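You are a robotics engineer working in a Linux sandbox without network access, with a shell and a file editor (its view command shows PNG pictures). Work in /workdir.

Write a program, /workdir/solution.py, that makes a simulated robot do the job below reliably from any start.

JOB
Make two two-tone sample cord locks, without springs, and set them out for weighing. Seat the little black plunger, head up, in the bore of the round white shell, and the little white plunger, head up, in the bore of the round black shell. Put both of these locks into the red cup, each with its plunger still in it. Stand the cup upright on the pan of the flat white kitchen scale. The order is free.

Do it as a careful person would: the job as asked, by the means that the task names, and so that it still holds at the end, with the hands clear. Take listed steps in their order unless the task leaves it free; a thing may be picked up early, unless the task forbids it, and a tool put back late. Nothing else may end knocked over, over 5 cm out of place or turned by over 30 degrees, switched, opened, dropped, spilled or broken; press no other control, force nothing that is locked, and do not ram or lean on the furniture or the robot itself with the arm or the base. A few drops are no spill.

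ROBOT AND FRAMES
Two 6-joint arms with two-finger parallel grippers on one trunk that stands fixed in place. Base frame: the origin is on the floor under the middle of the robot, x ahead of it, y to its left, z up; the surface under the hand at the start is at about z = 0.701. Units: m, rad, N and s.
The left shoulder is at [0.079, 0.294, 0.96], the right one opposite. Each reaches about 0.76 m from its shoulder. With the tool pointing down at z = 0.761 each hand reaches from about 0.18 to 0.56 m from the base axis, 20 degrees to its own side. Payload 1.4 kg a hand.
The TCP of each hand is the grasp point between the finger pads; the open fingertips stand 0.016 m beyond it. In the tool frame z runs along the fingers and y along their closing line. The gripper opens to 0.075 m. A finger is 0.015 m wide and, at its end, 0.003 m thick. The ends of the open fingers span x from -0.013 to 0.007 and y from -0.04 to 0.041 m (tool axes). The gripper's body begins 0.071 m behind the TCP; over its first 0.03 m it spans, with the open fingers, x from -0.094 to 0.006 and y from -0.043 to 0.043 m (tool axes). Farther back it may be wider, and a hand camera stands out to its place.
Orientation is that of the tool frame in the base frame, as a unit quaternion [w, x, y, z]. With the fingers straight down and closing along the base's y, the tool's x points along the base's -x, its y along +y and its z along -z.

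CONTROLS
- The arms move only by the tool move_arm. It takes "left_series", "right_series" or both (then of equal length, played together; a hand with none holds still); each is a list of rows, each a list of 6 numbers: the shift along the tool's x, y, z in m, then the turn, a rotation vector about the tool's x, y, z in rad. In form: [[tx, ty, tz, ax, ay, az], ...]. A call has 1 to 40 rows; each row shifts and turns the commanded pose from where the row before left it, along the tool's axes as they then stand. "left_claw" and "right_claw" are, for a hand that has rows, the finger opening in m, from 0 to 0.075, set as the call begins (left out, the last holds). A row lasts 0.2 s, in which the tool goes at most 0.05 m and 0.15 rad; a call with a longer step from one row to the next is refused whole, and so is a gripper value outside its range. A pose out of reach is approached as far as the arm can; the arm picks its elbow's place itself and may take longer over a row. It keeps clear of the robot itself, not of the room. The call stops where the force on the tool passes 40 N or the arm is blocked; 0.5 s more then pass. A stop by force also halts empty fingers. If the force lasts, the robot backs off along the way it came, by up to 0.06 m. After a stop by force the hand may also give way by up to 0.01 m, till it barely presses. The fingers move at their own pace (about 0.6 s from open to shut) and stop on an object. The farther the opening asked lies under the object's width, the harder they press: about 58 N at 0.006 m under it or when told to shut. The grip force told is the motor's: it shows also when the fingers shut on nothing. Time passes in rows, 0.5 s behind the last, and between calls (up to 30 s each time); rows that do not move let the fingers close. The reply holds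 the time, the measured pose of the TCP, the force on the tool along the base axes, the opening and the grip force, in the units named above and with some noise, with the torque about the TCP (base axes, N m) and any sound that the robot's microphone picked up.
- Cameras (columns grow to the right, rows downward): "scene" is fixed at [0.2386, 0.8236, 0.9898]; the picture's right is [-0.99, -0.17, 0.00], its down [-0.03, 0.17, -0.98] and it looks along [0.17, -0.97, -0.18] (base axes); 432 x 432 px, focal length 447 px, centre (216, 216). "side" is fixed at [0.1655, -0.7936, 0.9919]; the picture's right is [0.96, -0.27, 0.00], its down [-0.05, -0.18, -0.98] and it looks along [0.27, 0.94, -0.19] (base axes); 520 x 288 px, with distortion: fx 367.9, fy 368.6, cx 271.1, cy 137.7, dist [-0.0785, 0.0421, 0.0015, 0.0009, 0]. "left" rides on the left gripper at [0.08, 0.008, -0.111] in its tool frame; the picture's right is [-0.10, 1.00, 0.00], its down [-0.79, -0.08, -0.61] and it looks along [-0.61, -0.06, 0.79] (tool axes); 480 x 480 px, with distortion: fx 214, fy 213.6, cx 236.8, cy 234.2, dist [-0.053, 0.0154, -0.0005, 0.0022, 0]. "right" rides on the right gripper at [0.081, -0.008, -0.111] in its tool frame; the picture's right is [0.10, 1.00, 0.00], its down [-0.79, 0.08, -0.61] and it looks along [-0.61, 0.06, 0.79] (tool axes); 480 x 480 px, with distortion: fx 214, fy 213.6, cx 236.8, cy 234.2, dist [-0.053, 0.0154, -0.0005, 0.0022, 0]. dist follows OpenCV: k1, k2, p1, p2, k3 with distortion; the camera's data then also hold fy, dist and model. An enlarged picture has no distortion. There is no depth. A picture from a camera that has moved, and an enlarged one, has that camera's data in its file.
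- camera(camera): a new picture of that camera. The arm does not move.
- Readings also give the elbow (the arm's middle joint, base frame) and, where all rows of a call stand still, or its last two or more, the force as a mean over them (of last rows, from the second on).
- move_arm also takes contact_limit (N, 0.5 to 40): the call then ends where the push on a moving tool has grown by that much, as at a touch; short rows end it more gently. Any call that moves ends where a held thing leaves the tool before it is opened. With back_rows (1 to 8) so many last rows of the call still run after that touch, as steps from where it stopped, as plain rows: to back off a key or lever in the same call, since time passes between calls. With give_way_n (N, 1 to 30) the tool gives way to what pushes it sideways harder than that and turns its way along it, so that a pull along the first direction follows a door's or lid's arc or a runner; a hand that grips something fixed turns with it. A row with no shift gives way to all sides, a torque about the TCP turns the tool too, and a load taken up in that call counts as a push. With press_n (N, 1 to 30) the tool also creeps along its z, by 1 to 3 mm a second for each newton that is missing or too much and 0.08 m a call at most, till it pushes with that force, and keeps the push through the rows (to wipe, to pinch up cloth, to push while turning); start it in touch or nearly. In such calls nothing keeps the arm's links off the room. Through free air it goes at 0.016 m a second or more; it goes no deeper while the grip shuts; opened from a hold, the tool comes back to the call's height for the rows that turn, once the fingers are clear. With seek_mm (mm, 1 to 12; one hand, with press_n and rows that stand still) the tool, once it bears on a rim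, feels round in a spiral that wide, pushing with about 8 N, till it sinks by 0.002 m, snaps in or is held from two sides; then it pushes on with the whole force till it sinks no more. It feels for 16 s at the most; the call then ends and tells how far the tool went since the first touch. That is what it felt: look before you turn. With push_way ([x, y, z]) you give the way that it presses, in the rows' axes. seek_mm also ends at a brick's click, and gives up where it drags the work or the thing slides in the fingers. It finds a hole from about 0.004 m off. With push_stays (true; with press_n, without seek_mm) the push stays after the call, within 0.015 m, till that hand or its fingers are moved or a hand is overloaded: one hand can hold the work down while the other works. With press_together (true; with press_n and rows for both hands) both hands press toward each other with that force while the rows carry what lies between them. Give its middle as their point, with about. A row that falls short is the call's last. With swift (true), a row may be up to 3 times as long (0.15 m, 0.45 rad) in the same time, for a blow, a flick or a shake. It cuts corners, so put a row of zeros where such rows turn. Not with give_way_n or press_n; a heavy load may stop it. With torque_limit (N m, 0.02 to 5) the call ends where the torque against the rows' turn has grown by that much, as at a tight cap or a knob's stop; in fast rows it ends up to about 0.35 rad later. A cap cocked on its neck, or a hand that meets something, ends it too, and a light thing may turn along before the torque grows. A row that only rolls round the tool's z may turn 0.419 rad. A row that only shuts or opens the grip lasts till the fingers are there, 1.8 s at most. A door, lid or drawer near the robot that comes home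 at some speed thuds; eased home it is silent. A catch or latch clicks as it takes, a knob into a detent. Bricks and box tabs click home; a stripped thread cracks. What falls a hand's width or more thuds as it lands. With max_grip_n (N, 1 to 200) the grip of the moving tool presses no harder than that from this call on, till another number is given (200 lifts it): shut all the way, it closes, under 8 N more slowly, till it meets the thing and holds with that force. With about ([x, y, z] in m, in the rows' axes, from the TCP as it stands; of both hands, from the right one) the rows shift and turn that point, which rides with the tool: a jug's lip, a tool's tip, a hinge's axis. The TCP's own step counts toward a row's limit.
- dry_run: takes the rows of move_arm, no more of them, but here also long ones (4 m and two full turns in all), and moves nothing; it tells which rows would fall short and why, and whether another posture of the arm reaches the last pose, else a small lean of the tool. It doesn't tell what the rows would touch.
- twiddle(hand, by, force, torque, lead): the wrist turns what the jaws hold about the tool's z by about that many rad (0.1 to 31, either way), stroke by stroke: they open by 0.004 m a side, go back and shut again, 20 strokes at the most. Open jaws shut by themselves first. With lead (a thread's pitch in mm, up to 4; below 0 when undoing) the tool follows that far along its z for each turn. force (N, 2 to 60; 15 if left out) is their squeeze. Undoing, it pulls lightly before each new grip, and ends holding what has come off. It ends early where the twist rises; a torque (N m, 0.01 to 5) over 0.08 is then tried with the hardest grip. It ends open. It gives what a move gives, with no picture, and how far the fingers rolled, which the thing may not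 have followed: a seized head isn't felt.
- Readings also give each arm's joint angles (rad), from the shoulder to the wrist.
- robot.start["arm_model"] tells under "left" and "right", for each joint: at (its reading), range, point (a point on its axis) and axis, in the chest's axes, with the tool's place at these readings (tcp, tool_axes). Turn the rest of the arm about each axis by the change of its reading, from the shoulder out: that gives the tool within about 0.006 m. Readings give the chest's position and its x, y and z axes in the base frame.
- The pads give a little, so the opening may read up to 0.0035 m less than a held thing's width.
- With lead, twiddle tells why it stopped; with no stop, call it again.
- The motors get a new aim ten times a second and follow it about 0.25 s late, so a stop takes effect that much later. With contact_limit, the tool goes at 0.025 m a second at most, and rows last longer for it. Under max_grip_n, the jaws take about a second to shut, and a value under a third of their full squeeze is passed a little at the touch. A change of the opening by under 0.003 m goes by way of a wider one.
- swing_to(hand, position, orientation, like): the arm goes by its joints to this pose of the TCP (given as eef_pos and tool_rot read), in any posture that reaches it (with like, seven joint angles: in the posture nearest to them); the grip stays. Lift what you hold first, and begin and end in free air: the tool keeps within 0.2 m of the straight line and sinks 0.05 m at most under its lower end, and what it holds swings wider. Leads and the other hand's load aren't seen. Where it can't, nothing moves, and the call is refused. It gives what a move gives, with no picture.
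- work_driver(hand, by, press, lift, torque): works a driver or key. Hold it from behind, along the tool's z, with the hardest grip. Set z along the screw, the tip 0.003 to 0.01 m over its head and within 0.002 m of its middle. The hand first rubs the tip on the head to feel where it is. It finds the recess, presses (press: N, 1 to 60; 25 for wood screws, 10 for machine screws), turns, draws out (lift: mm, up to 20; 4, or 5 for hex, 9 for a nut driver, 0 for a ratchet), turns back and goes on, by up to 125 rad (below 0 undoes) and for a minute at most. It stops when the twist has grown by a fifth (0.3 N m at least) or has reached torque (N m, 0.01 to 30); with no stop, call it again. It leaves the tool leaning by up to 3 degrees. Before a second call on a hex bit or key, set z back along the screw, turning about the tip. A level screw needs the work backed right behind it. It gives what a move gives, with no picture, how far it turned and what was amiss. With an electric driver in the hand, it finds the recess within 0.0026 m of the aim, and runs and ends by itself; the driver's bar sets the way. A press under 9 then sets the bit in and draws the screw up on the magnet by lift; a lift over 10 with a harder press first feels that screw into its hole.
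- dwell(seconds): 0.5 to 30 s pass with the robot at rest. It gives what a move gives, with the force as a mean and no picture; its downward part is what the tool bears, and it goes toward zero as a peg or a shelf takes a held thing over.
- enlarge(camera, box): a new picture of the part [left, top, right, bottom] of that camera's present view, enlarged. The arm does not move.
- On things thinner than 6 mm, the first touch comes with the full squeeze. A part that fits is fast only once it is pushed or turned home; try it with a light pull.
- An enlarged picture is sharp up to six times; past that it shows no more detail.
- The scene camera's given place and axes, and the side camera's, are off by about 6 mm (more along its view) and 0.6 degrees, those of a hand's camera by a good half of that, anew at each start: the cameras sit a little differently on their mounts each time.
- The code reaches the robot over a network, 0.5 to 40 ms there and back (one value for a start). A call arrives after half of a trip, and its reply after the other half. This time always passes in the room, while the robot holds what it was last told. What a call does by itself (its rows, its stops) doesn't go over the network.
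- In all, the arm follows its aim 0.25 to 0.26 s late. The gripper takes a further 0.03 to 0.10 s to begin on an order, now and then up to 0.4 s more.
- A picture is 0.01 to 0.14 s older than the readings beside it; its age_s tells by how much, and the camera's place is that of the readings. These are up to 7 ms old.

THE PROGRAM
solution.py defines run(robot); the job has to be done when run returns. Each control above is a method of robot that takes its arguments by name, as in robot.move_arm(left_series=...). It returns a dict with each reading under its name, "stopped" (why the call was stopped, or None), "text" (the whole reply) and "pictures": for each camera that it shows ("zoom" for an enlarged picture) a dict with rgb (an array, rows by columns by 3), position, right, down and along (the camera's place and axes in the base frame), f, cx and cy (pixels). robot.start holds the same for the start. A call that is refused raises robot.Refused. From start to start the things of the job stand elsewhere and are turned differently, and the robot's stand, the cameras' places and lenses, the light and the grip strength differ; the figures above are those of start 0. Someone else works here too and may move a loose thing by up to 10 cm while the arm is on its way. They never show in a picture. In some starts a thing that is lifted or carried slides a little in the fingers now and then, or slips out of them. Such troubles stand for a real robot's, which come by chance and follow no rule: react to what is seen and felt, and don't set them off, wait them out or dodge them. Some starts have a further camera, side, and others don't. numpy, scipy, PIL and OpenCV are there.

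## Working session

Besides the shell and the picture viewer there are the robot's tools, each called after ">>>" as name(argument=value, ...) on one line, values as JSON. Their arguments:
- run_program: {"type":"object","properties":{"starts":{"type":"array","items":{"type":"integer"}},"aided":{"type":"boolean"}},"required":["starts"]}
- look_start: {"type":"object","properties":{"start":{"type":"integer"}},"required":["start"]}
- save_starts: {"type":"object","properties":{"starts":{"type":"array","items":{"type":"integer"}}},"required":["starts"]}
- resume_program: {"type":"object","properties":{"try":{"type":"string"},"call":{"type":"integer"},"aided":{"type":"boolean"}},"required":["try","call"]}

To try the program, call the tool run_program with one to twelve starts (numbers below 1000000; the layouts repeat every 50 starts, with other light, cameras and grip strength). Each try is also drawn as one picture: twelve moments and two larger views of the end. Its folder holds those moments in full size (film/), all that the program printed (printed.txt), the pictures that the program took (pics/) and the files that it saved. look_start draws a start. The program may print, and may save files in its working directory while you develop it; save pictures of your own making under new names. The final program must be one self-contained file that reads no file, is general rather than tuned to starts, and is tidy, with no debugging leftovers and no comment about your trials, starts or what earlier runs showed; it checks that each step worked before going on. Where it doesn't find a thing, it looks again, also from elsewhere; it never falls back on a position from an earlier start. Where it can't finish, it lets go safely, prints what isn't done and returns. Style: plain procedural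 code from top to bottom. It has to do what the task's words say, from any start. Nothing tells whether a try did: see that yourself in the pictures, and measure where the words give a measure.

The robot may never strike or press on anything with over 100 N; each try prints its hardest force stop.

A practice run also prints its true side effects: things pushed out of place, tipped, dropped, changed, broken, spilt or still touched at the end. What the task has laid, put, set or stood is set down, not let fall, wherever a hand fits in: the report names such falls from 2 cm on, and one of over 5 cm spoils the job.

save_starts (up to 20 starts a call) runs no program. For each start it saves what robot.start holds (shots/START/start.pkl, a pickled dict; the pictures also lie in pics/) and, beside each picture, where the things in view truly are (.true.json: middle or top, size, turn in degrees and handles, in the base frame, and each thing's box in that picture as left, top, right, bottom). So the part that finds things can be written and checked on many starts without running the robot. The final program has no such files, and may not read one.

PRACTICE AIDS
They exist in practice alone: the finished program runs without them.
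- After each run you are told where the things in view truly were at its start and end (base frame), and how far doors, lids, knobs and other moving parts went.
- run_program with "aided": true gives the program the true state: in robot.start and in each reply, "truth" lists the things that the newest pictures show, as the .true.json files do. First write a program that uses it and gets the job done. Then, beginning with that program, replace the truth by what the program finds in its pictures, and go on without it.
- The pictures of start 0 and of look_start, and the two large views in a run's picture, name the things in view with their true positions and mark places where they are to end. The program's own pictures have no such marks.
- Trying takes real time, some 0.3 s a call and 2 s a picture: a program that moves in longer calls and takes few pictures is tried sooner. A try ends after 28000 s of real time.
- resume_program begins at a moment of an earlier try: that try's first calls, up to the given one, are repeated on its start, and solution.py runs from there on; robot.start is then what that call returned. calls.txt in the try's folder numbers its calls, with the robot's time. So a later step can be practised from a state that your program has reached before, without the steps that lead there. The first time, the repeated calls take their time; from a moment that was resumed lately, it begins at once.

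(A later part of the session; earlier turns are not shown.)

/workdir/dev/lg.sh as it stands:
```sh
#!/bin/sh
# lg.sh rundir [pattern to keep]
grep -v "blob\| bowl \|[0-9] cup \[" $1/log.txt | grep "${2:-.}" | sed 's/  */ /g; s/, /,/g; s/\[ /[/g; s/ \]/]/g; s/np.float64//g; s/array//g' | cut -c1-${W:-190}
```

>>> run_program(starts=[15,16,37,38,39,40,41,42,43,44,127,231])

```text
start 15: the program ran to its end; ended at 381 s after 318 calls; force stops 0; side effects: none; picture: runs/050_start15/film.png
truly, at the start (base frame, m): cord lock plunger middle [0.424, -0.153, 0.709], turned 146.0 degrees; shell bore top [0.311, 0.036, 0.702], turned -74.0 degrees; cord lock plunger middle [0.347, -0.022, 0.709], turned 87.0 degrees; shell bore top [0.397, 0.071, 0.702], turned -145.0 degrees; cord lock shell middle [0.397, 0.071, 0.709], turned -145.0 degrees; red cup for rejects middle [0.51, 0.09, 0.734], turned -90.0 degrees; cord lock shell middle [0.311, 0.036, 0.709], turned -74.0 degrees; kitchen scale pan top [0.708, 0.06, 0.719], turned -90.0 degrees; cord lock middle [0.508, 0.229, 0.718], turned 20.0 degrees; captive push button middle [0.509, 0.251, 0.724], slid to -0.0 (shut 0.0, open 0.003); cord lock middle [0.523, 0.209, 0.718], turned -3.0 degrees; captive push button middle [0.522, 0.217, 0.716], slid to -0.0 (shut 0.0, open 0.003); cord lock middle [0.509, 0.251, 0.717], turned -157.0 degrees; cord lock middle [0.541, 0.209, 0.718], turned -14.0 degrees; cord lock middle [0.513, 0.276, 0.718], turned 151.0 degrees; captive push button middle [0.543, 0.216, 0.716], slid to -0.0 (shut 0.0, open 0.003)
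truly, at the end (base frame, m): cord lock plunger middle [0.674, 0.067, 0.733], turned 91.0 degrees; shell bore top [0.674, 0.067, 0.724], turned -97.0 degrees; cord lock plunger middle [0.683, 0.049, 0.731], turned 96.0 degrees; shell bore top [0.695, 0.049, 0.734], turned -85.0 degrees; cord lock shell middle [0.689, 0.049, 0.733], turned -85.0 degrees; red cup for rejects middle [0.685, 0.069, 0.752], turned -71.0 degrees; cord lock shell middle [0.674, 0.067, 0.731], turned -97.0 degrees; kitchen scale pan top [0.708, 0.06, 0.719], turned -90.0 degrees; captive push button middle [0.51, 0.283, 0.717], slid to -0.0 (shut 0.0, open 0.003); cord lock middle [0.513, 0.276, 0.718], turned 151.0 degrees; cord lock middle [0.527, 0.298, 0.718], turned -66.0 degrees; captive push button middle [0.509, 0.251, 0.724], slid to -0.0 (shut 0.0, open 0.003); cord lock middle [0.509, 0.251, 0.717], turned -157.0 degrees; captive push button middle [0.53, 0.281, 0.716], slid to -0.0 (shut 0.0, open 0.003); cord lock middle [0.532, 0.274, 0.718], turned 180.0 degrees; cord lock middle [0.508, 0.229, 0.718], turned 20.0 degrees
truly, parts that move: captive push button slides from 0 (shut) to 3 (open) mm: -0 at the start, -0 to -0 on the way, -0 at the end; kitchen scale tare button slides from 0 (shut) to 2 (open) mm: -0 at the start, -0 to -0 on the way, -0 at the end

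start 16: the program ran to its end; ended at 326 s after 264 calls; force stops 0; side effects: none; picture: runs/050_start16/film.png
truly, at the start (base frame, m): cord lock plunger middle [0.352, -0.087, 0.709], turned 111.0 degrees; shell bore top [0.282, 0.296, 0.702], turned 45.0 degrees; cord lock plunger middle [0.339, 0.126, 0.709], turned 121.0 degrees; shell bore top [0.336, 0.253, 0.702], turned 66.0 degrees; cord lock shell middle [0.336, 0.253, 0.709], turned 66.0 degrees; red cup for rejects middle [0.46, 0.19, 0.734], turned -90.0 degrees; cord lock shell middle [0.282, 0.296, 0.709], turned 45.0 degrees; kitchen scale pan top [0.658, 0.16, 0.719], turned -90.0 degrees; captive push button middle [0.459, 0.351, 0.724], slid to -0.0 (shut 0.0, open 0.003); cord lock middle [0.458, 0.329, 0.718], turned 20.0 degrees; cord lock middle [0.473, 0.309, 0.718], turned -3.0 degrees; cord lock middle [0.459, 0.351, 0.717], turned -157.0 degrees; cord lock middle [0.463, 0.376, 0.718], turned 151.0 degrees; cord lock middle [0.491, 0.309, 0.718], turned -14.0 degrees; captive push button middle [0.493, 0.316, 0.716], slid to -0.0 (shut 0.0, open 0.003); cord lock middle [0.489, 0.348, 0.718], turned 122.0 degrees
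truly, at the end (base frame, m): cord lock plunger middle [0.642, 0.17, 0.733], turned 131.0 degrees; shell bore top [0.642, 0.17, 0.724], turned -47.0 degrees; cord lock plunger middle [0.667, 0.157, 0.733], turned 25.0 degrees; shell bore top [0.667, 0.157, 0.724], turned 23.0 degrees; cord lock shell middle [0.667, 0.157, 0.731], turned 23.0 degrees; red cup for rejects middle [0.651, 0.165, 0.752], turned -107.0 degrees; cord lock shell middle [0.642, 0.17, 0.731], turned -47.0 degrees; kitchen scale pan top [0.658, 0.16, 0.719], turned -90.0 degrees; captive push button middle [0.459, 0.351, 0.724], slid to -0.0 (shut 0.0, open 0.003); cord lock middle [0.463, 0.376, 0.718], turned 151.0 degrees; cord lock middle [0.459, 0.351, 0.717], turned -157.0 degrees; cord lock middle [0.458, 0.329, 0.718], turned 20.0 degrees; cord lock middle [0.477, 0.398, 0.718], turned -66.0 degrees; cord lock middle [0.482, 0.374, 0.718], turned 180.0 degrees; captive push button middle [0.483, 0.403, 0.716], slid to -0.0 (shut 0.0, open 0.003); captive push button middle [0.5, 0.383, 0.724], slid to -0.0 (shut 0.0, open 0.003)
truly, parts that move: captive push button slides from 0 (shut) to 3 (open) mm: -0 at the start, -0 to -0 on the way, -0 at the end; kitchen scale tare button slides from 0 (shut) to 2 (open) mm: -0 at the start, -0 to -0 on the way, -0 at the end

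start 37: the program ran to its end; ended at 351 s after 297 calls; force stops 0; side effects: none; picture: runs/050_start37/film.png
truly, at the start (base frame, m): cord lock plunger middle [0.343, 0.058, 0.709], turned 167.0 degrees; shell bore top [0.314, 0.19, 0.702], turned 48.0 degrees; cord lock plunger middle [0.275, -0.071, 0.709], turned 83.0 degrees; shell bore top [0.346, 0.096, 0.702], turned 169.0 degrees; cord lock shell middle [0.346, 0.096, 0.709], turned 169.0 degrees; red cup for rejects middle [0.464, 0.145, 0.734], turned -88.0 degrees; cord lock shell middle [0.314, 0.19, 0.709], turned 48.0 degrees; kitchen scale pan top [0.658, 0.11, 0.719], turned -90.0 degrees; captive push button middle [0.459, 0.3, 0.724], slid to -0.0 (shut 0.0, open 0.003); cord lock middle [0.458, 0.279, 0.718], turned 20.0 degrees; cord lock middle [0.459, 0.3, 0.717], turned -157.0 degrees; cord lock middle [0.473, 0.259, 0.718], turned -3.0 degrees; cord lock middle [0.463, 0.326, 0.718], turned 151.0 degrees; cord lock middle [0.491, 0.259, 0.718], turned -14.0 degrees; cord lock middle [0.489, 0.298, 0.718], turned 122.0 degrees; captive push button middle [0.493, 0.303, 0.722], slid to -0.0 (shut 0.0, open 0.003)
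truly, at the end (base frame, m): cord lock plunger middle [0.637, 0.116, 0.733], turned -111.0 degrees; shell bore top [0.637, 0.116, 0.724], turned 63.0 degrees; cord lock plunger middle [0.662, 0.11, 0.733], turned 77.0 degrees; shell bore top [0.662, 0.11, 0.724], turned -99.0 degrees; cord lock shell middle [0.662, 0.11, 0.731], turned -99.0 degrees; red cup for rejects middle [0.644, 0.113, 0.752], turned -92.0 degrees; cord lock shell middle [0.637, 0.116, 0.731], turned 63.0 degrees; kitchen scale pan top [0.658, 0.11, 0.719], turned -90.0 degrees; captive push button middle [0.459, 0.3, 0.724], slid to -0.0 (shut 0.0, open 0.003); cord lock middle [0.463, 0.326, 0.718], turned 151.0 degrees; cord lock middle [0.477, 0.348, 0.718], turned -66.0 degrees; cord lock middle [0.459, 0.3, 0.717], turned -157.0 degrees; captive push button middle [0.483, 0.353, 0.716], slid to -0.0 (shut 0.0, open 0.003); cord lock middle [0.458, 0.279, 0.718], turned 20.0 degrees; cord lock middle [0.482, 0.324, 0.718], turned 180.0 degrees; captive push button middle [0.5, 0.333, 0.724], slid to -0.0 (shut 0.0, open 0.003)
truly, parts that move: captive push button slides from 0 (shut) to 3 (open) mm: -0 at the start, -0 to -0 on the way, -0 at the end; kitchen scale tare button slides from 0 (shut) to 2 (open) mm: -0 at the start, -0 to -0 on the way, -0 at the end

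start 38: the program ran to its end; ended at 295 s after 243 calls; force stops 0; side effects: none; picture: runs/050_start38/film.png
truly, at the start (base frame, m): cord lock plunger middle [0.381, 0.05, 0.709], turned -149.0 degrees; shell bore top [0.233, 0.21, 0.702], turned 105.0 degrees; cord lock plunger middle [0.346, 0.109, 0.709], turned -89.0 degrees; shell bore top [0.297, 0.025, 0.702], turned -144.0 degrees; cord lock shell middle [0.297, 0.025, 0.709], turned -144.0 degrees; red cup for rejects middle [0.46, 0.19, 0.734], turned -90.0 degrees; cord lock shell middle [0.233, 0.21, 0.709], turned 105.0 degrees; kitchen scale pan top [0.658, 0.16, 0.719], turned -90.0 degrees; cord lock middle [0.458, 0.329, 0.718], turned 20.0 degrees; captive push button middle [0.459, 0.35, 0.724], slid to -0.0 (shut 0.0, open 0.003); cord lock middle [0.473, 0.309, 0.718], turned -3.0 degrees; captive push button middle [0.472, 0.317, 0.716], slid to -0.0 (shut 0.0, open 0.003); cord lock middle [0.459, 0.35, 0.717], turned -157.0 degrees; cord lock middle [0.491, 0.309, 0.718], turned -14.0 degrees; captive push button middle [0.493, 0.316, 0.716], slid to -0.0 (shut 0.0, open 0.003); cord lock middle [0.463, 0.376, 0.718], turned 151.0 degrees
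truly, at the end (base frame, m): cord lock plunger middle [0.633, 0.166, 0.733], turned 165.0 degrees; shell bore top [0.633, 0.166, 0.724], turned 169.0 degrees; cord lock plunger middle [0.653, 0.163, 0.733], turned -93.0 degrees; shell bore top [0.653, 0.163, 0.724], turned -91.0 degrees; cord lock shell middle [0.653, 0.163, 0.731], turned -91.0 degrees; red cup for rejects middle [0.64, 0.168, 0.752], turned -94.0 degrees; cord lock shell middle [0.633, 0.166, 0.731], turned 169.0 degrees; kitchen scale pan top [0.658, 0.16, 0.719], turned -90.0 degrees; captive push button middle [0.459, 0.35, 0.724], slid to -0.0 (shut 0.0, open 0.003); cord lock middle [0.463, 0.376, 0.718], turned 151.0 degrees; cord lock middle [0.459, 0.35, 0.717], turned -157.0 degrees; cord lock middle [0.458, 0.329, 0.718], turned 20.0 degrees; cord lock middle [0.477, 0.398, 0.718], turned -66.0 degrees; cord lock middle [0.482, 0.374, 0.718], turned 180.0 degrees; captive push button middle [0.472, 0.317, 0.716], slid to -0.0 (shut 0.0, open 0.003); cord lock middle [0.473, 0.309, 0.718], turned -3.0 degrees
truly, parts that move: captive push button slides from 0 (shut) to 3 (open) mm: -0 at the start, -0 to -0 on the way, -0 at the end; kitchen scale tare button slides from 0 (shut) to 2 (open) mm: -0 at the start, -0 to -0 on the way, -0 at the end

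start 39: the program ran to its end; ended at 334 s after 278 calls; force stops 0; side effects: none; picture: runs/050_start39/film.png
truly, at the start (base frame, m): cord lock plunger middle [0.27, -0.094, 0.709], turned -82.0 degrees; shell bore top [0.233, 0.096, 0.702], turned 176.0 degrees; cord lock plunger middle [0.368, -0.049, 0.709], turned 4.0 degrees; shell bore top [0.244, 0.021, 0.702], turned -13.0 degrees; cord lock shell middle [0.244, 0.021, 0.709], turned -13.0 degrees; red cup for rejects middle [0.46, 0.14, 0.734], turned -90.0 degrees; cord lock shell middle [0.233, 0.096, 0.709], turned 176.0 degrees; kitchen scale pan top [0.658, 0.11, 0.719], turned -90.0 degrees; cord lock middle [0.458, 0.279, 0.718], turned 20.0 degrees; captive push button middle [0.459, 0.3, 0.724], slid to -0.0 (shut 0.0, open 0.003); cord lock middle [0.473, 0.259, 0.718], turned -3.0 degrees; captive push button middle [0.472, 0.267, 0.716], slid to -0.0 (shut 0.0, open 0.003); cord lock middle [0.459, 0.3, 0.717], turned -157.0 degrees; cord lock middle [0.491, 0.259, 0.718], turned -14.0 degrees; cord lock middle [0.463, 0.326, 0.718], turned 151.0 degrees; cord lock middle [0.489, 0.298, 0.718], turned 122.0 degrees
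truly, at the end (base frame, m): cord lock plunger middle [0.637, 0.123, 0.733], turned -23.0 degrees; shell bore top [0.637, 0.123, 0.724], turned 161.0 degrees; cord lock plunger middle [0.665, 0.112, 0.733], turned 64.0 degrees; shell bore top [0.665, 0.112, 0.724], turned 64.0 degrees; cord lock shell middle [0.665, 0.112, 0.731], turned 64.0 degrees; red cup for rejects middle [0.645, 0.115, 0.752], turned -95.0 degrees; cord lock shell middle [0.637, 0.123, 0.731], turned 161.0 degrees; kitchen scale pan top [0.658, 0.11, 0.719], turned -90.0 degrees; captive push button middle [0.459, 0.3, 0.724], slid to -0.0 (shut 0.0, open 0.003); cord lock middle [0.463, 0.326, 0.718], turned 151.0 degrees; cord lock middle [0.477, 0.348, 0.718], turned -66.0 degrees; cord lock middle [0.459, 0.3, 0.717], turned -157.0 degrees; captive push button middle [0.483, 0.353, 0.716], slid to -0.0 (shut 0.0, open 0.003); cord lock middle [0.482, 0.324, 0.718], turned 180.0 degrees; cord lock middle [0.458, 0.279, 0.718], turned 20.0 degrees; captive push button middle [0.5, 0.333, 0.724], slid to -0.0 (shut 0.0, open 0.003)
truly, parts that move: captive push button slides from 0 (shut) to 3 (open) mm: -0 at the start, -0 to -0 on the way, -0 at the end; kitchen scale tare button slides from 0 (shut) to 2 (open) mm: -0 at the start, -0 to -0 on the way, -0 at the end

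start 40: the program ran to its end; ended at 314 s after 252 calls; force stops 0; side effects: none; picture: runs/050_start40/film.png
truly, at the start (base frame, m): cord lock plunger middle [0.281, 0.022, 0.709], turned -53.0 degrees; shell bore top [0.412, 0.234, 0.702], turned -132.0 degrees; cord lock plunger middle [0.3, -0.037, 0.709], turned -48.0 degrees; shell bore top [0.267, 0.057, 0.702], turned 96.0 degrees; cord lock shell middle [0.267, 0.057, 0.709], turned 96.0 degrees; red cup for rejects middle [0.51, 0.14, 0.734], turned -90.0 degrees; cord lock shell middle [0.412, 0.234, 0.709], turned -132.0 degrees; kitchen scale pan top [0.708, 0.11, 0.719], turned -90.0 degrees; captive push button middle [0.509, 0.3, 0.724], slid to -0.0 (shut 0.0, open 0.003); cord lock middle [0.508, 0.279, 0.718], turned 20.0 degrees; cord lock middle [0.509, 0.3, 0.717], turned -157.0 degrees; cord lock middle [0.523, 0.259, 0.718], turned -3.0 degrees; cord lock middle [0.513, 0.326, 0.718], turned 151.0 degrees; captive push button middle [0.51, 0.333, 0.717], slid to -0.0 (shut 0.0, open 0.003); cord lock middle [0.541, 0.259, 0.718], turned -14.0 degrees; cord lock middle [0.539, 0.298, 0.718], turned 122.0 degrees
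truly, at the end (base frame, m): cord lock plunger middle [0.685, 0.119, 0.733], turned -116.0 degrees; shell bore top [0.685, 0.119, 0.724], turned -118.0 degrees; cord lock plunger middle [0.702, 0.102, 0.733], turned -47.0 degrees; shell bore top [0.702, 0.102, 0.724], turned 134.0 degrees; cord lock shell middle [0.702, 0.102, 0.731], turned 134.0 degrees; red cup for rejects middle [0.69, 0.117, 0.752], turned -104.0 degrees; cord lock shell middle [0.685, 0.119, 0.731], turned -118.0 degrees; kitchen scale pan top [0.708, 0.11, 0.719], turned -90.0 degrees; captive push button middle [0.51, 0.333, 0.717], slid to -0.0 (shut 0.0, open 0.003); captive push button middle [0.509, 0.3, 0.724], slid to -0.0 (shut 0.0, open 0.003); cord lock middle [0.513, 0.326, 0.718], turned 151.0 degrees; cord lock middle [0.527, 0.348, 0.718], turned -66.0 degrees; cord lock middle [0.509, 0.3, 0.717], turned -157.0 degrees; captive push button middle [0.533, 0.353, 0.716], slid to -0.0 (shut 0.0, open 0.003); cord lock middle [0.508, 0.279, 0.718], turned 20.0 degrees; cord lock middle [0.532, 0.324, 0.718], turned 180.0 degrees
truly, parts that move: captive push button slides from 0 (shut) to 3 (open) mm: -0 at the start, -0 to -0 on the way, -0 at the end; kitchen scale tare button slides from 0 (shut) to 2 (open) mm: -0 at the start, -0 to -0 on the way, -0 at the end

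start 41: the program ran to its end; ended at 308 s after 254 calls; force stops 0; side effects: none; picture: runs/050_start41/film.png
truly, at the start (base frame, m): cord lock plunger middle [0.349, 0.023, 0.709], turned -73.0 degrees; shell bore top [0.321, 0.135, 0.702], turned 2.0 degrees; cord lock plunger middle [0.329, -0.163, 0.709], turned 104.0 degrees; shell bore top [0.243, 0.004, 0.702], turned -101.0 degrees; cord lock shell middle [0.243, 0.004, 0.709], turned -101.0 degrees; red cup for rejects middle [0.41, 0.09, 0.734], turned -90.0 degrees; cord lock shell middle [0.321, 0.135, 0.709], turned 2.0 degrees; kitchen scale pan top [0.608, 0.06, 0.719], turned -90.0 degrees; captive push button middle [0.409, 0.25, 0.724], slid to -0.0 (shut 0.0, open 0.003); cord lock middle [0.408, 0.229, 0.718], turned 20.0 degrees; cord lock middle [0.423, 0.209, 0.718], turned -3.0 degrees; cord lock middle [0.409, 0.25, 0.717], turned -157.0 degrees; cord lock middle [0.413, 0.276, 0.718], turned 151.0 degrees; cord lock middle [0.441, 0.209, 0.718], turned -14.0 degrees; captive push button middle [0.443, 0.253, 0.722], slid to -0.0 (shut 0.0, open 0.003); cord lock middle [0.439, 0.248, 0.718], turned 122.0 degrees
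truly, at the end (base frame, m): cord lock plunger middle [0.603, 0.05, 0.733], turned 87.0 degrees; shell bore top [0.603, 0.05, 0.724], turned 87.0 degrees; cord lock plunger middle [0.617, 0.072, 0.733], turned 54.0 degrees; shell bore top [0.617, 0.072, 0.724], turned -131.0 degrees; cord lock shell middle [0.617, 0.072, 0.731], turned -131.0 degrees; red cup for rejects middle [0.611, 0.057, 0.752], turned -101.0 degrees; cord lock shell middle [0.603, 0.05, 0.731], turned 87.0 degrees; kitchen scale pan top [0.608, 0.06, 0.719], turned -90.0 degrees; cord lock middle [0.427, 0.298, 0.718], turned -66.0 degrees; cord lock middle [0.413, 0.276, 0.718], turned 151.0 degrees; captive push button middle [0.409, 0.25, 0.724], slid to -0.0 (shut 0.0, open 0.003); captive push button middle [0.45, 0.283, 0.724], slid to -0.0 (shut 0.0, open 0.003); cord lock middle [0.432, 0.274, 0.718], turned 180.0 degrees; cord lock middle [0.461, 0.306, 0.718], turned -26.0 degrees; cord lock middle [0.409, 0.25, 0.717], turned -157.0 degrees; cord lock middle [0.45, 0.283, 0.717], turned 16.0 degrees
truly, parts that move: captive push button slides from 0 (shut) to 3 (open) mm: -0 at the start, -0 to -0 on the way, -0 at the end; kitchen scale tare button slides from 0 (shut) to 2 (open) mm: -0 at the start, -0 to -0 on the way, -0 at the end

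start 42: the program ran to its end; ended at 684 s after 559 calls; force stops 0; side effects: none; picture: runs/050_start42/film.png
truly, at the start (base frame, m): cord lock plunger middle [0.201, -0.002, 0.709], turned -33.0 degrees; shell bore top [0.287, 0.227, 0.702], turned 44.0 degrees; cord lock plunger middle [0.331, -0.147, 0.709], turned -132.0 degrees; shell bore top [0.288, 0.028, 0.702], turned 22.0 degrees; cord lock shell middle [0.288, 0.028, 0.709], turned 22.0 degrees; red cup for rejects middle [0.364, 0.099, 0.734], turned -180.0 degrees; cord lock shell middle [0.287, 0.227, 0.709], turned 44.0 degrees; kitchen scale pan top [0.608, 0.06, 0.719], turned -90.0 degrees; captive push button middle [0.409, 0.25, 0.724], slid to -0.0 (shut 0.0, open 0.003); cord lock middle [0.408, 0.229, 0.718], turned 20.0 degrees; cord lock middle [0.409, 0.25, 0.717], turned -157.0 degrees; cord lock middle [0.413, 0.276, 0.718], turned 151.0 degrees; cord lock middle [0.423, 0.209, 0.718], turned -3.0 degrees; captive push button middle [0.422, 0.217, 0.716], slid to -0.0 (shut 0.0, open 0.003); cord lock middle [0.427, 0.298, 0.718], turned -66.0 degrees; cord lock middle [0.432, 0.274, 0.718], turned 180.0 degrees
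truly, at the end (base frame, m): cord lock plunger middle [0.201, -0.002, 0.709], turned -33.0 degrees; shell bore top [0.311, -0.001, 0.702], turned 36.0 degrees; cord lock plunger middle [0.287, -0.031, 0.706], turned -104.0 degrees; shell bore top [0.615, 0.076, 0.724], turned 56.0 degrees; cord lock shell middle [0.615, 0.076, 0.731], turned 56.0 degrees; red cup for rejects middle [0.607, 0.067, 0.752], turned 161.0 degrees; cord lock shell middle [0.311, -0.001, 0.709], turned 36.0 degrees; kitchen scale pan top [0.608, 0.06, 0.719], turned -90.0 degrees; cord lock middle [0.427, 0.298, 0.718], turned -66.0 degrees; cord lock middle [0.413, 0.276, 0.718], turned 151.0 degrees; captive push button middle [0.409, 0.25, 0.724], slid to -0.0 (shut 0.0, open 0.003); cord lock middle [0.432, 0.274, 0.718], turned 180.0 degrees; cord lock middle [0.409, 0.25, 0.717], turned -157.0 degrees; cord lock middle [0.461, 0.306, 0.718], turned -26.0 degrees; cord lock middle [0.45, 0.283, 0.717], turned 16.0 degrees; cord lock middle [0.408, 0.229, 0.718], turned 20.0 degrees
truly, parts that move: captive push button slides from 0 (shut) to 3 (open) mm: -0 at the start, -0 to -0 on the way, -0 at the end; kitchen scale tare button slides from 0 (shut) to 2 (open) mm: -0 at the start, -0 to -0 on the way, -0 at the end
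Not done: the white plunger was not heard to latch in the black shell.
Not done: the lock with the black shell is not seen in the cup.
Not done: the black plunger was not heard to latch in the white shell.

start 43: the program ran to its end; ended at 304 s after 277 calls; force stops 0; side effects: none; picture: runs/050_start43/film.png
truly, at the start (base frame, m): cord lock plunger middle [0.3, -0.019, 0.709], turned 116.0 degrees; shell bore top [0.391, 0.075, 0.702], turned 10.0 degrees; cord lock plunger middle [0.301, 0.05, 0.709], turned 137.0 degrees; shell bore top [0.406, 0.032, 0.702], turned -100.0 degrees; cord lock shell middle [0.406, 0.032, 0.709], turned -100.0 degrees; red cup for rejects middle [0.509, 0.134, 0.734], turned 0.0 degrees; cord lock shell middle [0.391, 0.075, 0.709], turned 10.0 degrees; kitchen scale pan top [0.708, 0.11, 0.719], turned -90.0 degrees; cord lock middle [0.508, 0.279, 0.718], turned 20.0 degrees; cord lock middle [0.509, 0.3, 0.717], turned -157.0 degrees; cord lock middle [0.523, 0.259, 0.718], turned -3.0 degrees; cord lock middle [0.513, 0.326, 0.718], turned 151.0 degrees; cord lock middle [0.541, 0.259, 0.718], turned -14.0 degrees; cord lock middle [0.539, 0.298, 0.718], turned 122.0 degrees; cord lock middle [0.532, 0.324, 0.718], turned 180.0 degrees; cord lock middle [0.527, 0.348, 0.718], turned -66.0 degrees
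truly, at the end (base frame, m): cord lock plunger middle [0.683, 0.099, 0.733], turned 99.0 degrees; shell bore top [0.694, 0.101, 0.731], turned -80.0 degrees; cord lock plunger middle [0.71, 0.116, 0.733], turned 132.0 degrees; shell bore top [0.71, 0.116, 0.724], turned -44.0 degrees; cord lock shell middle [0.71, 0.116, 0.731], turned -44.0 degrees; red cup for rejects middle [0.69, 0.119, 0.752], turned 5.0 degrees; cord lock shell middle [0.687, 0.1, 0.732], turned -80.0 degrees; kitchen scale pan top [0.708, 0.11, 0.719], turned -90.0 degrees; cord lock middle [0.513, 0.326, 0.718], turned 151.0 degrees; cord lock middle [0.527, 0.348, 0.718], turned -66.0 degrees; cord lock middle [0.509, 0.3, 0.717], turned -157.0 degrees; cord lock middle [0.508, 0.279, 0.718], turned 20.0 degrees; cord lock middle [0.532, 0.324, 0.718], turned 180.0 degrees; cord lock middle [0.539, 0.298, 0.718], turned 122.0 degrees; cord lock middle [0.55, 0.333, 0.717], turned 16.0 degrees; cord lock middle [0.523, 0.259, 0.718], turned -3.0 degrees
truly, parts that move: captive push button slides from 0 (shut) to 3 (open) mm: -0 at the start, -0 to -0 on the way, -0 at the end; kitchen scale tare button slides from 0 (shut) to 2 (open) mm: -0 at the start, -0 to -0 on the way, -0 at the end

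start 44: the program ran to its end; ended at 361 s after 276 calls; force stops 0; side effects: none; picture: runs/050_start44/film.png
truly, at the start (base frame, m): cord lock plunger middle [0.25, -0.034, 0.709], turned -70.0 degrees; shell bore top [0.236, 0.205, 0.702], turned -37.0 degrees; cord lock plunger middle [0.301, 0.044, 0.709], turned 162.0 degrees; shell bore top [0.279, 0.25, 0.702], turned -36.0 degrees; cord lock shell middle [0.279, 0.25, 0.709], turned -36.0 degrees; red cup for rejects middle [0.328, 0.133, 0.734], turned 66.0 degrees; cord lock shell middle [0.236, 0.205, 0.709], turned -37.0 degrees; kitchen scale pan top [0.658, 0.16, 0.719], turned -90.0 degrees; captive push button middle [0.459, 0.35, 0.724], slid to -0.0 (shut 0.0, open 0.003); cord lock middle [0.458, 0.329, 0.718], turned 20.0 degrees; cord lock middle [0.459, 0.35, 0.717], turned -157.0 degrees; cord lock middle [0.473, 0.309, 0.718], turned -3.0 degrees; cord lock middle [0.463, 0.376, 0.718], turned 151.0 degrees; cord lock middle [0.491, 0.309, 0.718], turned -14.0 degrees; cord lock middle [0.489, 0.348, 0.718], turned 122.0 degrees; cord lock middle [0.482, 0.374, 0.718], turned 180.0 degrees
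truly, at the end (base frame, m): cord lock plunger middle [0.617, 0.162, 0.733], turned 121.0 degrees; shell bore top [0.617, 0.162, 0.724], turned 122.0 degrees; cord lock plunger middle [0.636, 0.162, 0.733], turned 54.0 degrees; shell bore top [0.636, 0.162, 0.724], turned 53.0 degrees; cord lock shell middle [0.636, 0.162, 0.731], turned 53.0 degrees; red cup for rejects middle [0.635, 0.171, 0.752], turned 127.0 degrees; cord lock shell middle [0.617, 0.162, 0.731], turned 122.0 degrees; kitchen scale pan top [0.658, 0.16, 0.719], turned -90.0 degrees; captive push button middle [0.459, 0.35, 0.724], slid to -0.0 (shut 0.0, open 0.003); cord lock middle [0.463, 0.376, 0.718], turned 151.0 degrees; cord lock middle [0.459, 0.35, 0.717], turned -157.0 degrees; cord lock middle [0.458, 0.329, 0.718], turned 20.0 degrees; cord lock middle [0.482, 0.374, 0.718], turned 180.0 degrees; cord lock middle [0.473, 0.309, 0.718], turned -3.0 degrees; captive push button middle [0.493, 0.353, 0.722], slid to -0.0 (shut 0.0, open 0.003); cord lock middle [0.489, 0.348, 0.718], turned 122.0 degrees
truly, parts that move: captive push button slides from 0 (shut) to 3 (open) mm: -0 at the start, -0 to -0 on the way, -0 at the end; kitchen scale tare button slides from 0 (shut) to 2 (open) mm: -0 at the start, -0 to -0 on the way, -0 at the end

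start 127: the program ran to its end; ended at 539 s after 427 calls; force stops 0; side effects: white shell was dropped, not set down; picture: runs/050_start127/film.png
truly, at the start (base frame, m): cord lock plunger middle [0.521, 0.161, 0.709], turned -60.0 degrees; shell bore top [0.59, 0.117, 0.702], turned 47.0 degrees; cord lock plunger middle [0.471, 0.176, 0.709], turned -91.0 degrees; shell bore top [0.567, 0.031, 0.702], turned 177.0 degrees; cord lock shell middle [0.567, 0.031, 0.709], turned 177.0 degrees; red cup for rejects middle [0.64, -0.06, 0.734], turned 180.0 degrees; cord lock shell middle [0.59, 0.117, 0.709], turned 47.0 degrees; kitchen scale pan top [0.61, -0.258, 0.719], turned 180.0 degrees; plastic box middle [0.35, -0.141, 0.74], turned -147.0 degrees; kitchen scale tare button middle [0.555, -0.154, 0.72], slid to -0.0 (shut 0.0, open 0.002); bowl of soapy water middle [0.138, -0.225, 0.725], turned 180.0 degrees; kitchen scale middle [0.61, -0.24, 0.71], turned 180.0 degrees; captive push button middle [0.285, -0.457, 0.712], slid to -0.0 (shut 0.0, open 0.003); cord lock middle [0.311, -0.467, 0.713], turned 55.0 degrees; cord lock middle [0.283, -0.464, 0.713], turned -145.0 degrees; cord lock middle [0.246, -0.468, 0.713], turned 128.0 degrees
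truly, at the end (base frame, m): cord lock plunger middle [0.521, 0.161, 0.709], turned -60.0 degrees; cord lock plunger middle [0.615, -0.276, 0.733], turned 156.0 degrees; shell bore top [0.615, -0.276, 0.724], turned 158.0 degrees; cord lock shell middle [0.615, -0.276, 0.731], turned 158.0 degrees; red cup for rejects middle [0.605, -0.263, 0.752], turned 129.0 degrees; cord lock shell middle [0.026, 0.615, 0.008], turned 93.0 degrees; kitchen scale pan top [0.61, -0.258, 0.719], turned 180.0 degrees; captive push button middle [0.285, -0.457, 0.712], slid to -0.0 (shut 0.0, open 0.003); cord lock middle [0.283, -0.464, 0.713], turned -145.0 degrees; cord lock middle [0.311, -0.467, 0.713], turned 55.0 degrees; cord lock middle [0.246, -0.468, 0.713], turned 128.0 degrees; captive push button middle [0.312, -0.475, 0.712], slid to -0.0 (shut 0.0, open 0.003); captive push button middle [0.245, -0.476, 0.712], slid to -0.0 (shut 0.0, open 0.003); yellow tray for finished locks middle [0.26, -0.49, 0.717], turned 178.0 degrees; captive push button middle [0.278, -0.502, 0.712], slid to -0.0 (shut 0.0, open 0.003); captive push button middle [0.201, -0.455, 0.712], slid to -0.0 (shut 0.0, open 0.003)
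truly, parts that move: kitchen scale tare button slides from 0 (shut) to 2 (open) mm: -0 at the start, -0 to -0 on the way, -0 at the end; captive push button slides from 0 (shut) to 3 (open) mm: -0 at the start, -0 to -0 on the way, -0 at the end
Not done: the black plunger was not heard to latch in the white shell.
Not done: the lock with the white shell is not seen in the cup.

start 231: the program ran to its end; ended at 519 s after 343 calls; force stops 0; side effects: none; picture: runs/050_start231/film.png
truly, at the start (base frame, m): cord lock plunger middle [0.424, -0.047, 0.709], turned 123.0 degrees; shell bore top [0.626, 0.027, 0.702], turned 13.0 degrees; cord lock plunger middle [0.478, -0.024, 0.709], turned 24.0 degrees; shell bore top [0.633, 0.138, 0.702], turned 175.0 degrees; cord lock shell middle [0.633, 0.138, 0.709], turned 175.0 degrees; red cup for rejects middle [0.59, -0.11, 0.734], turned 180.0 degrees; cord lock shell middle [0.626, 0.027, 0.709], turned 13.0 degrees; kitchen scale pan top [0.56, -0.308, 0.719], turned 180.0 degrees; plastic box middle [0.3, -0.191, 0.74], turned -147.0 degrees; kitchen scale tare button middle [0.505, -0.204, 0.72], slid to -0.0 (shut 0.0, open 0.002); bowl of soapy water middle [0.088, -0.275, 0.725], turned 180.0 degrees; kitchen scale middle [0.56, -0.29, 0.71], turned 180.0 degrees
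truly, at the end (base frame, m): cord lock plunger middle [0.572, -0.323, 0.731], turned -42.0 degrees; shell bore top [0.565, -0.332, 0.735], turned 139.0 degrees; cord lock plunger middle [0.588, -0.322, 0.732], turned 98.0 degrees; shell bore top [0.596, -0.321, 0.734], turned -82.0 degrees; cord lock shell middle [0.59, -0.322, 0.733], turned -82.0 degrees; red cup for rejects middle [0.574, -0.308, 0.752], turned 135.0 degrees; cord lock shell middle [0.569, -0.327, 0.733], turned 139.0 degrees; kitchen scale pan top [0.56, -0.308, 0.719], turned 180.0 degrees; cord lock middle [0.261, -0.517, 0.713], turned 55.0 degrees; captive push button middle [0.235, -0.507, 0.712], slid to -0.0 (shut 0.0, open 0.003); captive push button middle [0.262, -0.525, 0.712], slid to -0.0 (shut 0.0, open 0.003); cord lock middle [0.233, -0.514, 0.713], turned -145.0 degrees; plastic box middle [0.3, -0.191, 0.74], turned -147.0 degrees; cord lock middle [0.196, -0.518, 0.713], turned 128.0 degrees; captive push button middle [0.195, -0.526, 0.712], slid to -0.0 (shut 0.0, open 0.003); cord lock middle [0.262, -0.567, 0.713], turned 110.0 degrees
truly, parts that move: kitchen scale tare button slides from 0 (shut) to 2 (open) mm: -0 at the start, -0 to -0 on the way, -0 at the end; captive push button slides from 0 (shut) to 3 (open) mm: -0 at the start, -0 to -0 on the way, -0 at the end
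```

```bash
cd /workdir; W=200 dev/lg.sh runs/050_start127 | grep -v "  miss\|hole " | head -150
```

```text
 3.1 #-1 scale 0.378 [0.58 -0.27 0.72] -1.672
 9.8 #10 scale 0.562 [0.58 -0.26 0.72] -1.672
 18.7 #20 scale 0.165 [0.4 -0.17 0.72] 2.528
 24.4 #26 scale 0.367 [0.6 -0.23 0.72] -1.567
 24.4 #31 CALIBRATED [0.79 0.3 -0.24 -1.35 0.68 0.04 1.19 0.14 -0.45 -2.58 0.05 -2.46] 0.579 14
 24.4 #31 scale 0.401 [0.61 -0.24 0.72] -1.602
 24.4 #31 scale 0.637 [0.61 -0.24 0.72] -1.602
 24.4 #31 scale 0.110 [0.41 -0.18 0.72] 2.528
 24.4 #31 scale 0.358 [0.61 -0.24 0.72] -1.567
 24.4 #31 SEAT black [('shell','black'),('plunger','white')] 1.056 4.447 left 0.500
 24.4 #31 SHIFT ('shell','black') [0.38 0.12 0.7] 1.132 left 0.700
 63.6 #31 HAND left [0.39 0.11 0.7] [([1.9,-0.8,-6.1]),([2. ,-0.8,-6.]),([1.9,-0.8,-6.])]
 63.6 #31 over left ('shell','black') 0.090 0.115 [0.57 0.03 0.71 -0.49 0.7 0.]
 66.7 #33 over left ('shell','black') 0.040 0.175 [0.57 0.02 0.71 -0.49 0.7 0.]
 69.4 #34 miss [12.48 -1.19 43.3] [-1.19 0.97 56.98] 0.818
 70.7 #35 miss [2. -0.89 9.17] [-1.03 1.48 56.97] 0.775
 71.6 #36 miss [-0.35 -0.44 0.64] [-0.9 1.2 56.98] 0.726
 73.2 #37 miss [-0.83 -0.17 -0.38] [-0.92 1.32 56.98] 0.720
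 75.7 #37 grip 18.400
 78.3 #38 held [-2.53 0. 14.75] [-2.48 -0.03 14.32 0.] 0.708
 78.3 #38 set down ('shell','black') [0.38 0.12 0.71 -0.51 0.7 0.]
 83.1 #38 sank 7.835 [378.66 120.24 715.45]
 84.2 #38 sank 7.225 [376.22 120.95 708.22]
 85.4 #38 sank 1.232 [380.21 118.49 707.01]
 89.0 #38 SEAT black [('shell','black'),('plunger','white')] 1.056 1.056 left 0.200
 89.0 #38 over left ('shell','black') 0.040 0.000 [0.38 0.12 0.71 -0.52 0.2 0.]
 97.8 #39 over left ('plunger','white') 0.090 0.576 [0.47 0.17 0.71 -0.45 0.2 0.]
100.0 #40 over left ('plunger','white') 0.040 1.425 [0.48 0.17 0.71 -0.3 0.2 0.]
102.4 #41 SEAT black [] 1.378 2.550 left 0.200
102.4 #41 over left ('plunger','white') 0.040 2.070 [0.48 0.17 0.71 -0.3 0.2 0.]
111.5 #42 miss [9.61 0.65 41.3] [-0.78 0.73 56.99] 0.780
112.8 #43 miss [-1.23 0.1 10.41] [-1.74 1.02 56.96] 0.721
113.9 #44 miss [-1.47 -0.72 -2.19] [-2.77 1.57 56.91] 0.764
115.9 #45 miss [1.76 -0.65 -2.77] [-2.76 1.46 56.91] 0.735
117.0 #46 miss [1.5 -2.33 -1.13] [-2.81 1.35 56.91] 0.750
118.0 #47 miss [1.21 0.82 -0.32] [-2.92 1.54 56.9] 0.731
120.6 #47 grip 8.700
123.3 #48 held [0.23 0. 16.12] [-0.35 -0.37 16.03 0.02] 0.916
123.3 #48 over left ('shell','black') 0.040 0.939 [0.38 0.12 0.71 -1.86 0.2 0.]
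128.7 #50 held [-0.35 -0.37 16.03] [-0.52 -0.35 16.26 0.47] 0.909
130.1 #52 bore miss [-1.77 -1.07 -0.63]
131.8 #53 bore miss [3.06 0.38 -1.75]
133.2 #54 bore miss [0.42 -0.74 -2.2]
133.2 #54 OVER 2 [0.4 -0.7 -2.2] 
135.1 #55 IN True [0.6 -0.8 4.2] 
136.9 #56 IN True [0.5 0.1 6.8] 
138.9 #56 over left ('shell','black') 0.040 0.934 [0.38 0.12 0.71 -1.86 0.2 0.]
141.0 #58 held [-0.52 -0.35 16.26] [-0.55 -0.32 16.3 0.44] 0.922
142.5 #60 bore miss [0.39 2.55 -1.17]
144.2 #61 bore miss [0.71 0.9 -2.73]
144.2 #61 OVER 1 [0.7 0.9 -2.7] 
146.0 #62 IN True [0.9 0.1 4.] 
147.9 #63 IN True [0.7 0.3 6.6] 
151.3 #63 LET GO 
151.3 #63 PUSH ('shell','black') 0.000 left 0.000
151.3 #63 over left ('shell','black') 0.040 0.000 [0.38 0.12 0.71 -0.52 0. 0.]
158.3 #64 miss [8.94 0.33 15.09] [0. 0. 57.] 0.769
159.3 #65 miss [-1.57 0.14 1.54] [0. 0. 57.] 0.735
161.5 #66 heard: snap
163.6 #66 pushed 5 [1.4 -1. -9.3] 
163.6 #66 ended [1.4 -1. -9.3]
165.4 #67 SNAPPED True 
166.7 #67 FILL black inf left 0.000
166.7 #67 MOVE CUP [0.46 0.07 0.7] 2.021 right [0.61 -0.04 0.75 1.14 0.85 -0.16] [0.44 0.1 0.75 0.6 0.85 -0.16]
191.0 #67 HAND right [0.45 -0.31 0.7] [([-0.7,0.5,-10.8]),([-0.8,0.4,-10.4]),([-0.8,0.3,-9.7])]
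195.1 #68 cup [648.44 -45.82 761.57] [1.43 0.41 56.98] 0.855
196.3 #69 cup [649.79 -44.92 761.79] [1.37 0.08 56.98] 0.853
198.2 #69 pinch miss [0.3 2.2 2.]
205.9 #69 pinched 6.200
206.9 #70 holds 1.000
210.0 #71 holds 1.000
211.9 #71 sank 4.736 [460.21 68.29 778.3]
213.0 #71 sank 3.193 [462.78 68.42 774.87]
214.1 #71 sank 4.352 [465.23 67.22 770.38]
215.3 #71 sank 2.861 [468.1 65.9 767.31]
216.4 #71 sank 1.341 [471.62 65.09 765.72]
220.9 #71 FILL black 0.200 left 0.550
225.4 #71 over left ('shell','black') 0.040 0.000 [0.38 0.12 0.71 -0.52 0.55 0.]
229.1 #72 miss [5.33 3.89 41.82] [0. 0. 57.] 0.792
230.4 #73 miss [0.13 1.08 6.7] [-0. 0. 57.] 0.788
231.2 #74 miss [-1.25 -0.55 -0.32] [0. 0. 57.] 0.807
232.7 #75 miss [-1.2 -0.75 -0.42] [0. 0. 57.] 0.824
235.2 #75 grip 18.400
237.8 #76 held [-2.22 -0. 14.56] [-2.15 -0.04 14.48 0.] 0.810
240.4 #77 cup [466.5 48.31 764.46] [0.91 0.14 56.99] 0.833
242.2 #78 cup [466.71 47.81 763.8] [0.21 0.48 57.] 0.883
244.0 #78 depth [0.3 -0.6 -42.8]
247.3 #78 SEAT white [('shell','white'),('plunger','black')] 0.924 3.774 left 0.500
247.3 #78 SHIFT ('shell','white') [0.42 0.24 0.7] 1.042 left 0.700
247.3 #78 over left ('shell','white') 0.090 0.017 [0.59 0.12 0.71 -0.34 0.7 0.]
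279.2 #80 over left ('shell','white') 0.040 0.051 [0.6 0.11 0.71 -0.34 0.7 0.]
282.0 #81 miss [7.79 1.67 39.1] [-1.05 1. 56.98] 0.916
283.3 #82 miss [1.87 1.41 11.07] [-1.05 1.2 56.98] 0.774
284.3 #83 miss [-0.37 1.76 -0.48] [-0.23 0.63 57.] 0.689
286.0 #84 miss [-0.19 1.56 -0.91] [-0.1 0.6 57.] 0.645
287.1 #85 miss [0.07 -1.11 -0.21] [-0.16 0.69 57.] 0.682
289.7 #85 grip 18.200
292.3 #86 held [-0.13 -0. 14.12] [0.34 -0.04 13.3 0.] 0.727
292.3 #86 set down ('shell','white') [0.42 0.24 0.71 -0.17 0.7 0.]
297.5 #86 sank 6.661 [418.8 240.07 716.02]
298.6 #86 sank 6.244 [418.99 240.28 709.78]
299.8 #86 sank 5.353 [418.91 239.05 704.42]
300.9 #86 sank 6.350 [417.65 239.52 698.08]
302.0 #86 sank 6.795 [416.66 239.86 691.28]
303.1 #86 sank 7.005 [416.34 239.94 684.28]
304.3 #86 sank 6.883 [415.91 240.55 677.4]
305.4 #86 sank 6.350 [416.02 240.89 671.05]
306.3 #86 heard: thud,thud
309.0 #86 SEAT white [('shell','white'),('plunger','black')] 0.924 0.924 left 0.200
309.0 #86 over left ('shell','white') 0.040 0.000 [0.42 0.24 0.71 -0.17 0.2 0.]
322.0 #89 over left ('shell','white') 0.090 0.000 [0.42 0.24 0.71 -0.17 0.2 0.]
325.2 #92 over left ('plunger','black') 0.090 0.463 [0.51 0.16 0.71 -0.45 0.2 0.]
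328.8 #94 over left ('plunger','black') 0.040 0.811 [0.52 0.15 0.71 -0.3 0.2 0.]
331.6 #95 SEARCH ('shell','white')
376.4 #120 SEARCH ('shell','white')
418.2 #144 PEER 1.345 left
426.9 #145 cup [461.38 49.95 766.64] [-0.49 1.21 56.99] 0.996
426.9 #146 in cup black 1.758 [13.5 -9. 0.]
426.9 #146 in cup white 0.095 [26.5 9. 0.]
426.9 #146 in cup black 0.143 [13. -22.5 0.]
426.9 #146 in cup white 0.059 [-21.5 -4.5 0.]
426.9 #146 SEARCH ('shell','white')
473.1 #169 PEER 1.349 left
481.8 #170 cup [461.05 50.15 766.4] [-0.52 1.1 56.99] 0.996
481.8 #171 in cup black 1.788 [13.5 -9. 0.]
481.8 #171 in cup white 0.104 [24.5 12.5 0.]
481.8 #171 in cup black 0.146 [13. -22.5 0.]
481.8 #171 in cup white 0.048 [-19.5 -3. 0.]
481.8 #171 SCALE 0.779 right [0.59 -0.22 0.77 0.53 0.5 -0.16]
498.3 #171 scale 0.580 [0.62 -0.24 0.72] -1.602
498.3 #172 MOVE CUP [0.62 -0.26 0.72] 0.881 right [0.43 0.07 0.75 1.02 0.5 -0.16] [0.6 -0.22 0.77 0.68 0.5 -0.16]
507.5 #173 cup [464.97 61.76 766.17] [0.78 0.32 56.99] 0.957
508.6 #174 cup [464.53 63.44 765.77] [0.81 0.14 56.99] 0.954
510.5 #174 pinch miss [1.4 -2.5 1.2]
517.9 #174 pinched 4.600
519.2 #175 holds 1.000
522.7 #176 holds 1.000
524.5 #176 sank 7.299 [616.18 -254.54 793.1]
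525.7 #176 sank 7.516 [613.59 -254.24 785.6]
526.8 #176 sank 4.754 [612.72 -253.93 780.91]
527.9 #176 sank 0.351 [615.79 -253.02 780.84]
534.5 #176 scale 0.473 [0.62 -0.24 0.72] -1.602
534.5 #177 OFF True [0. -2. -5.] [1.68 0.25 56.97]
```

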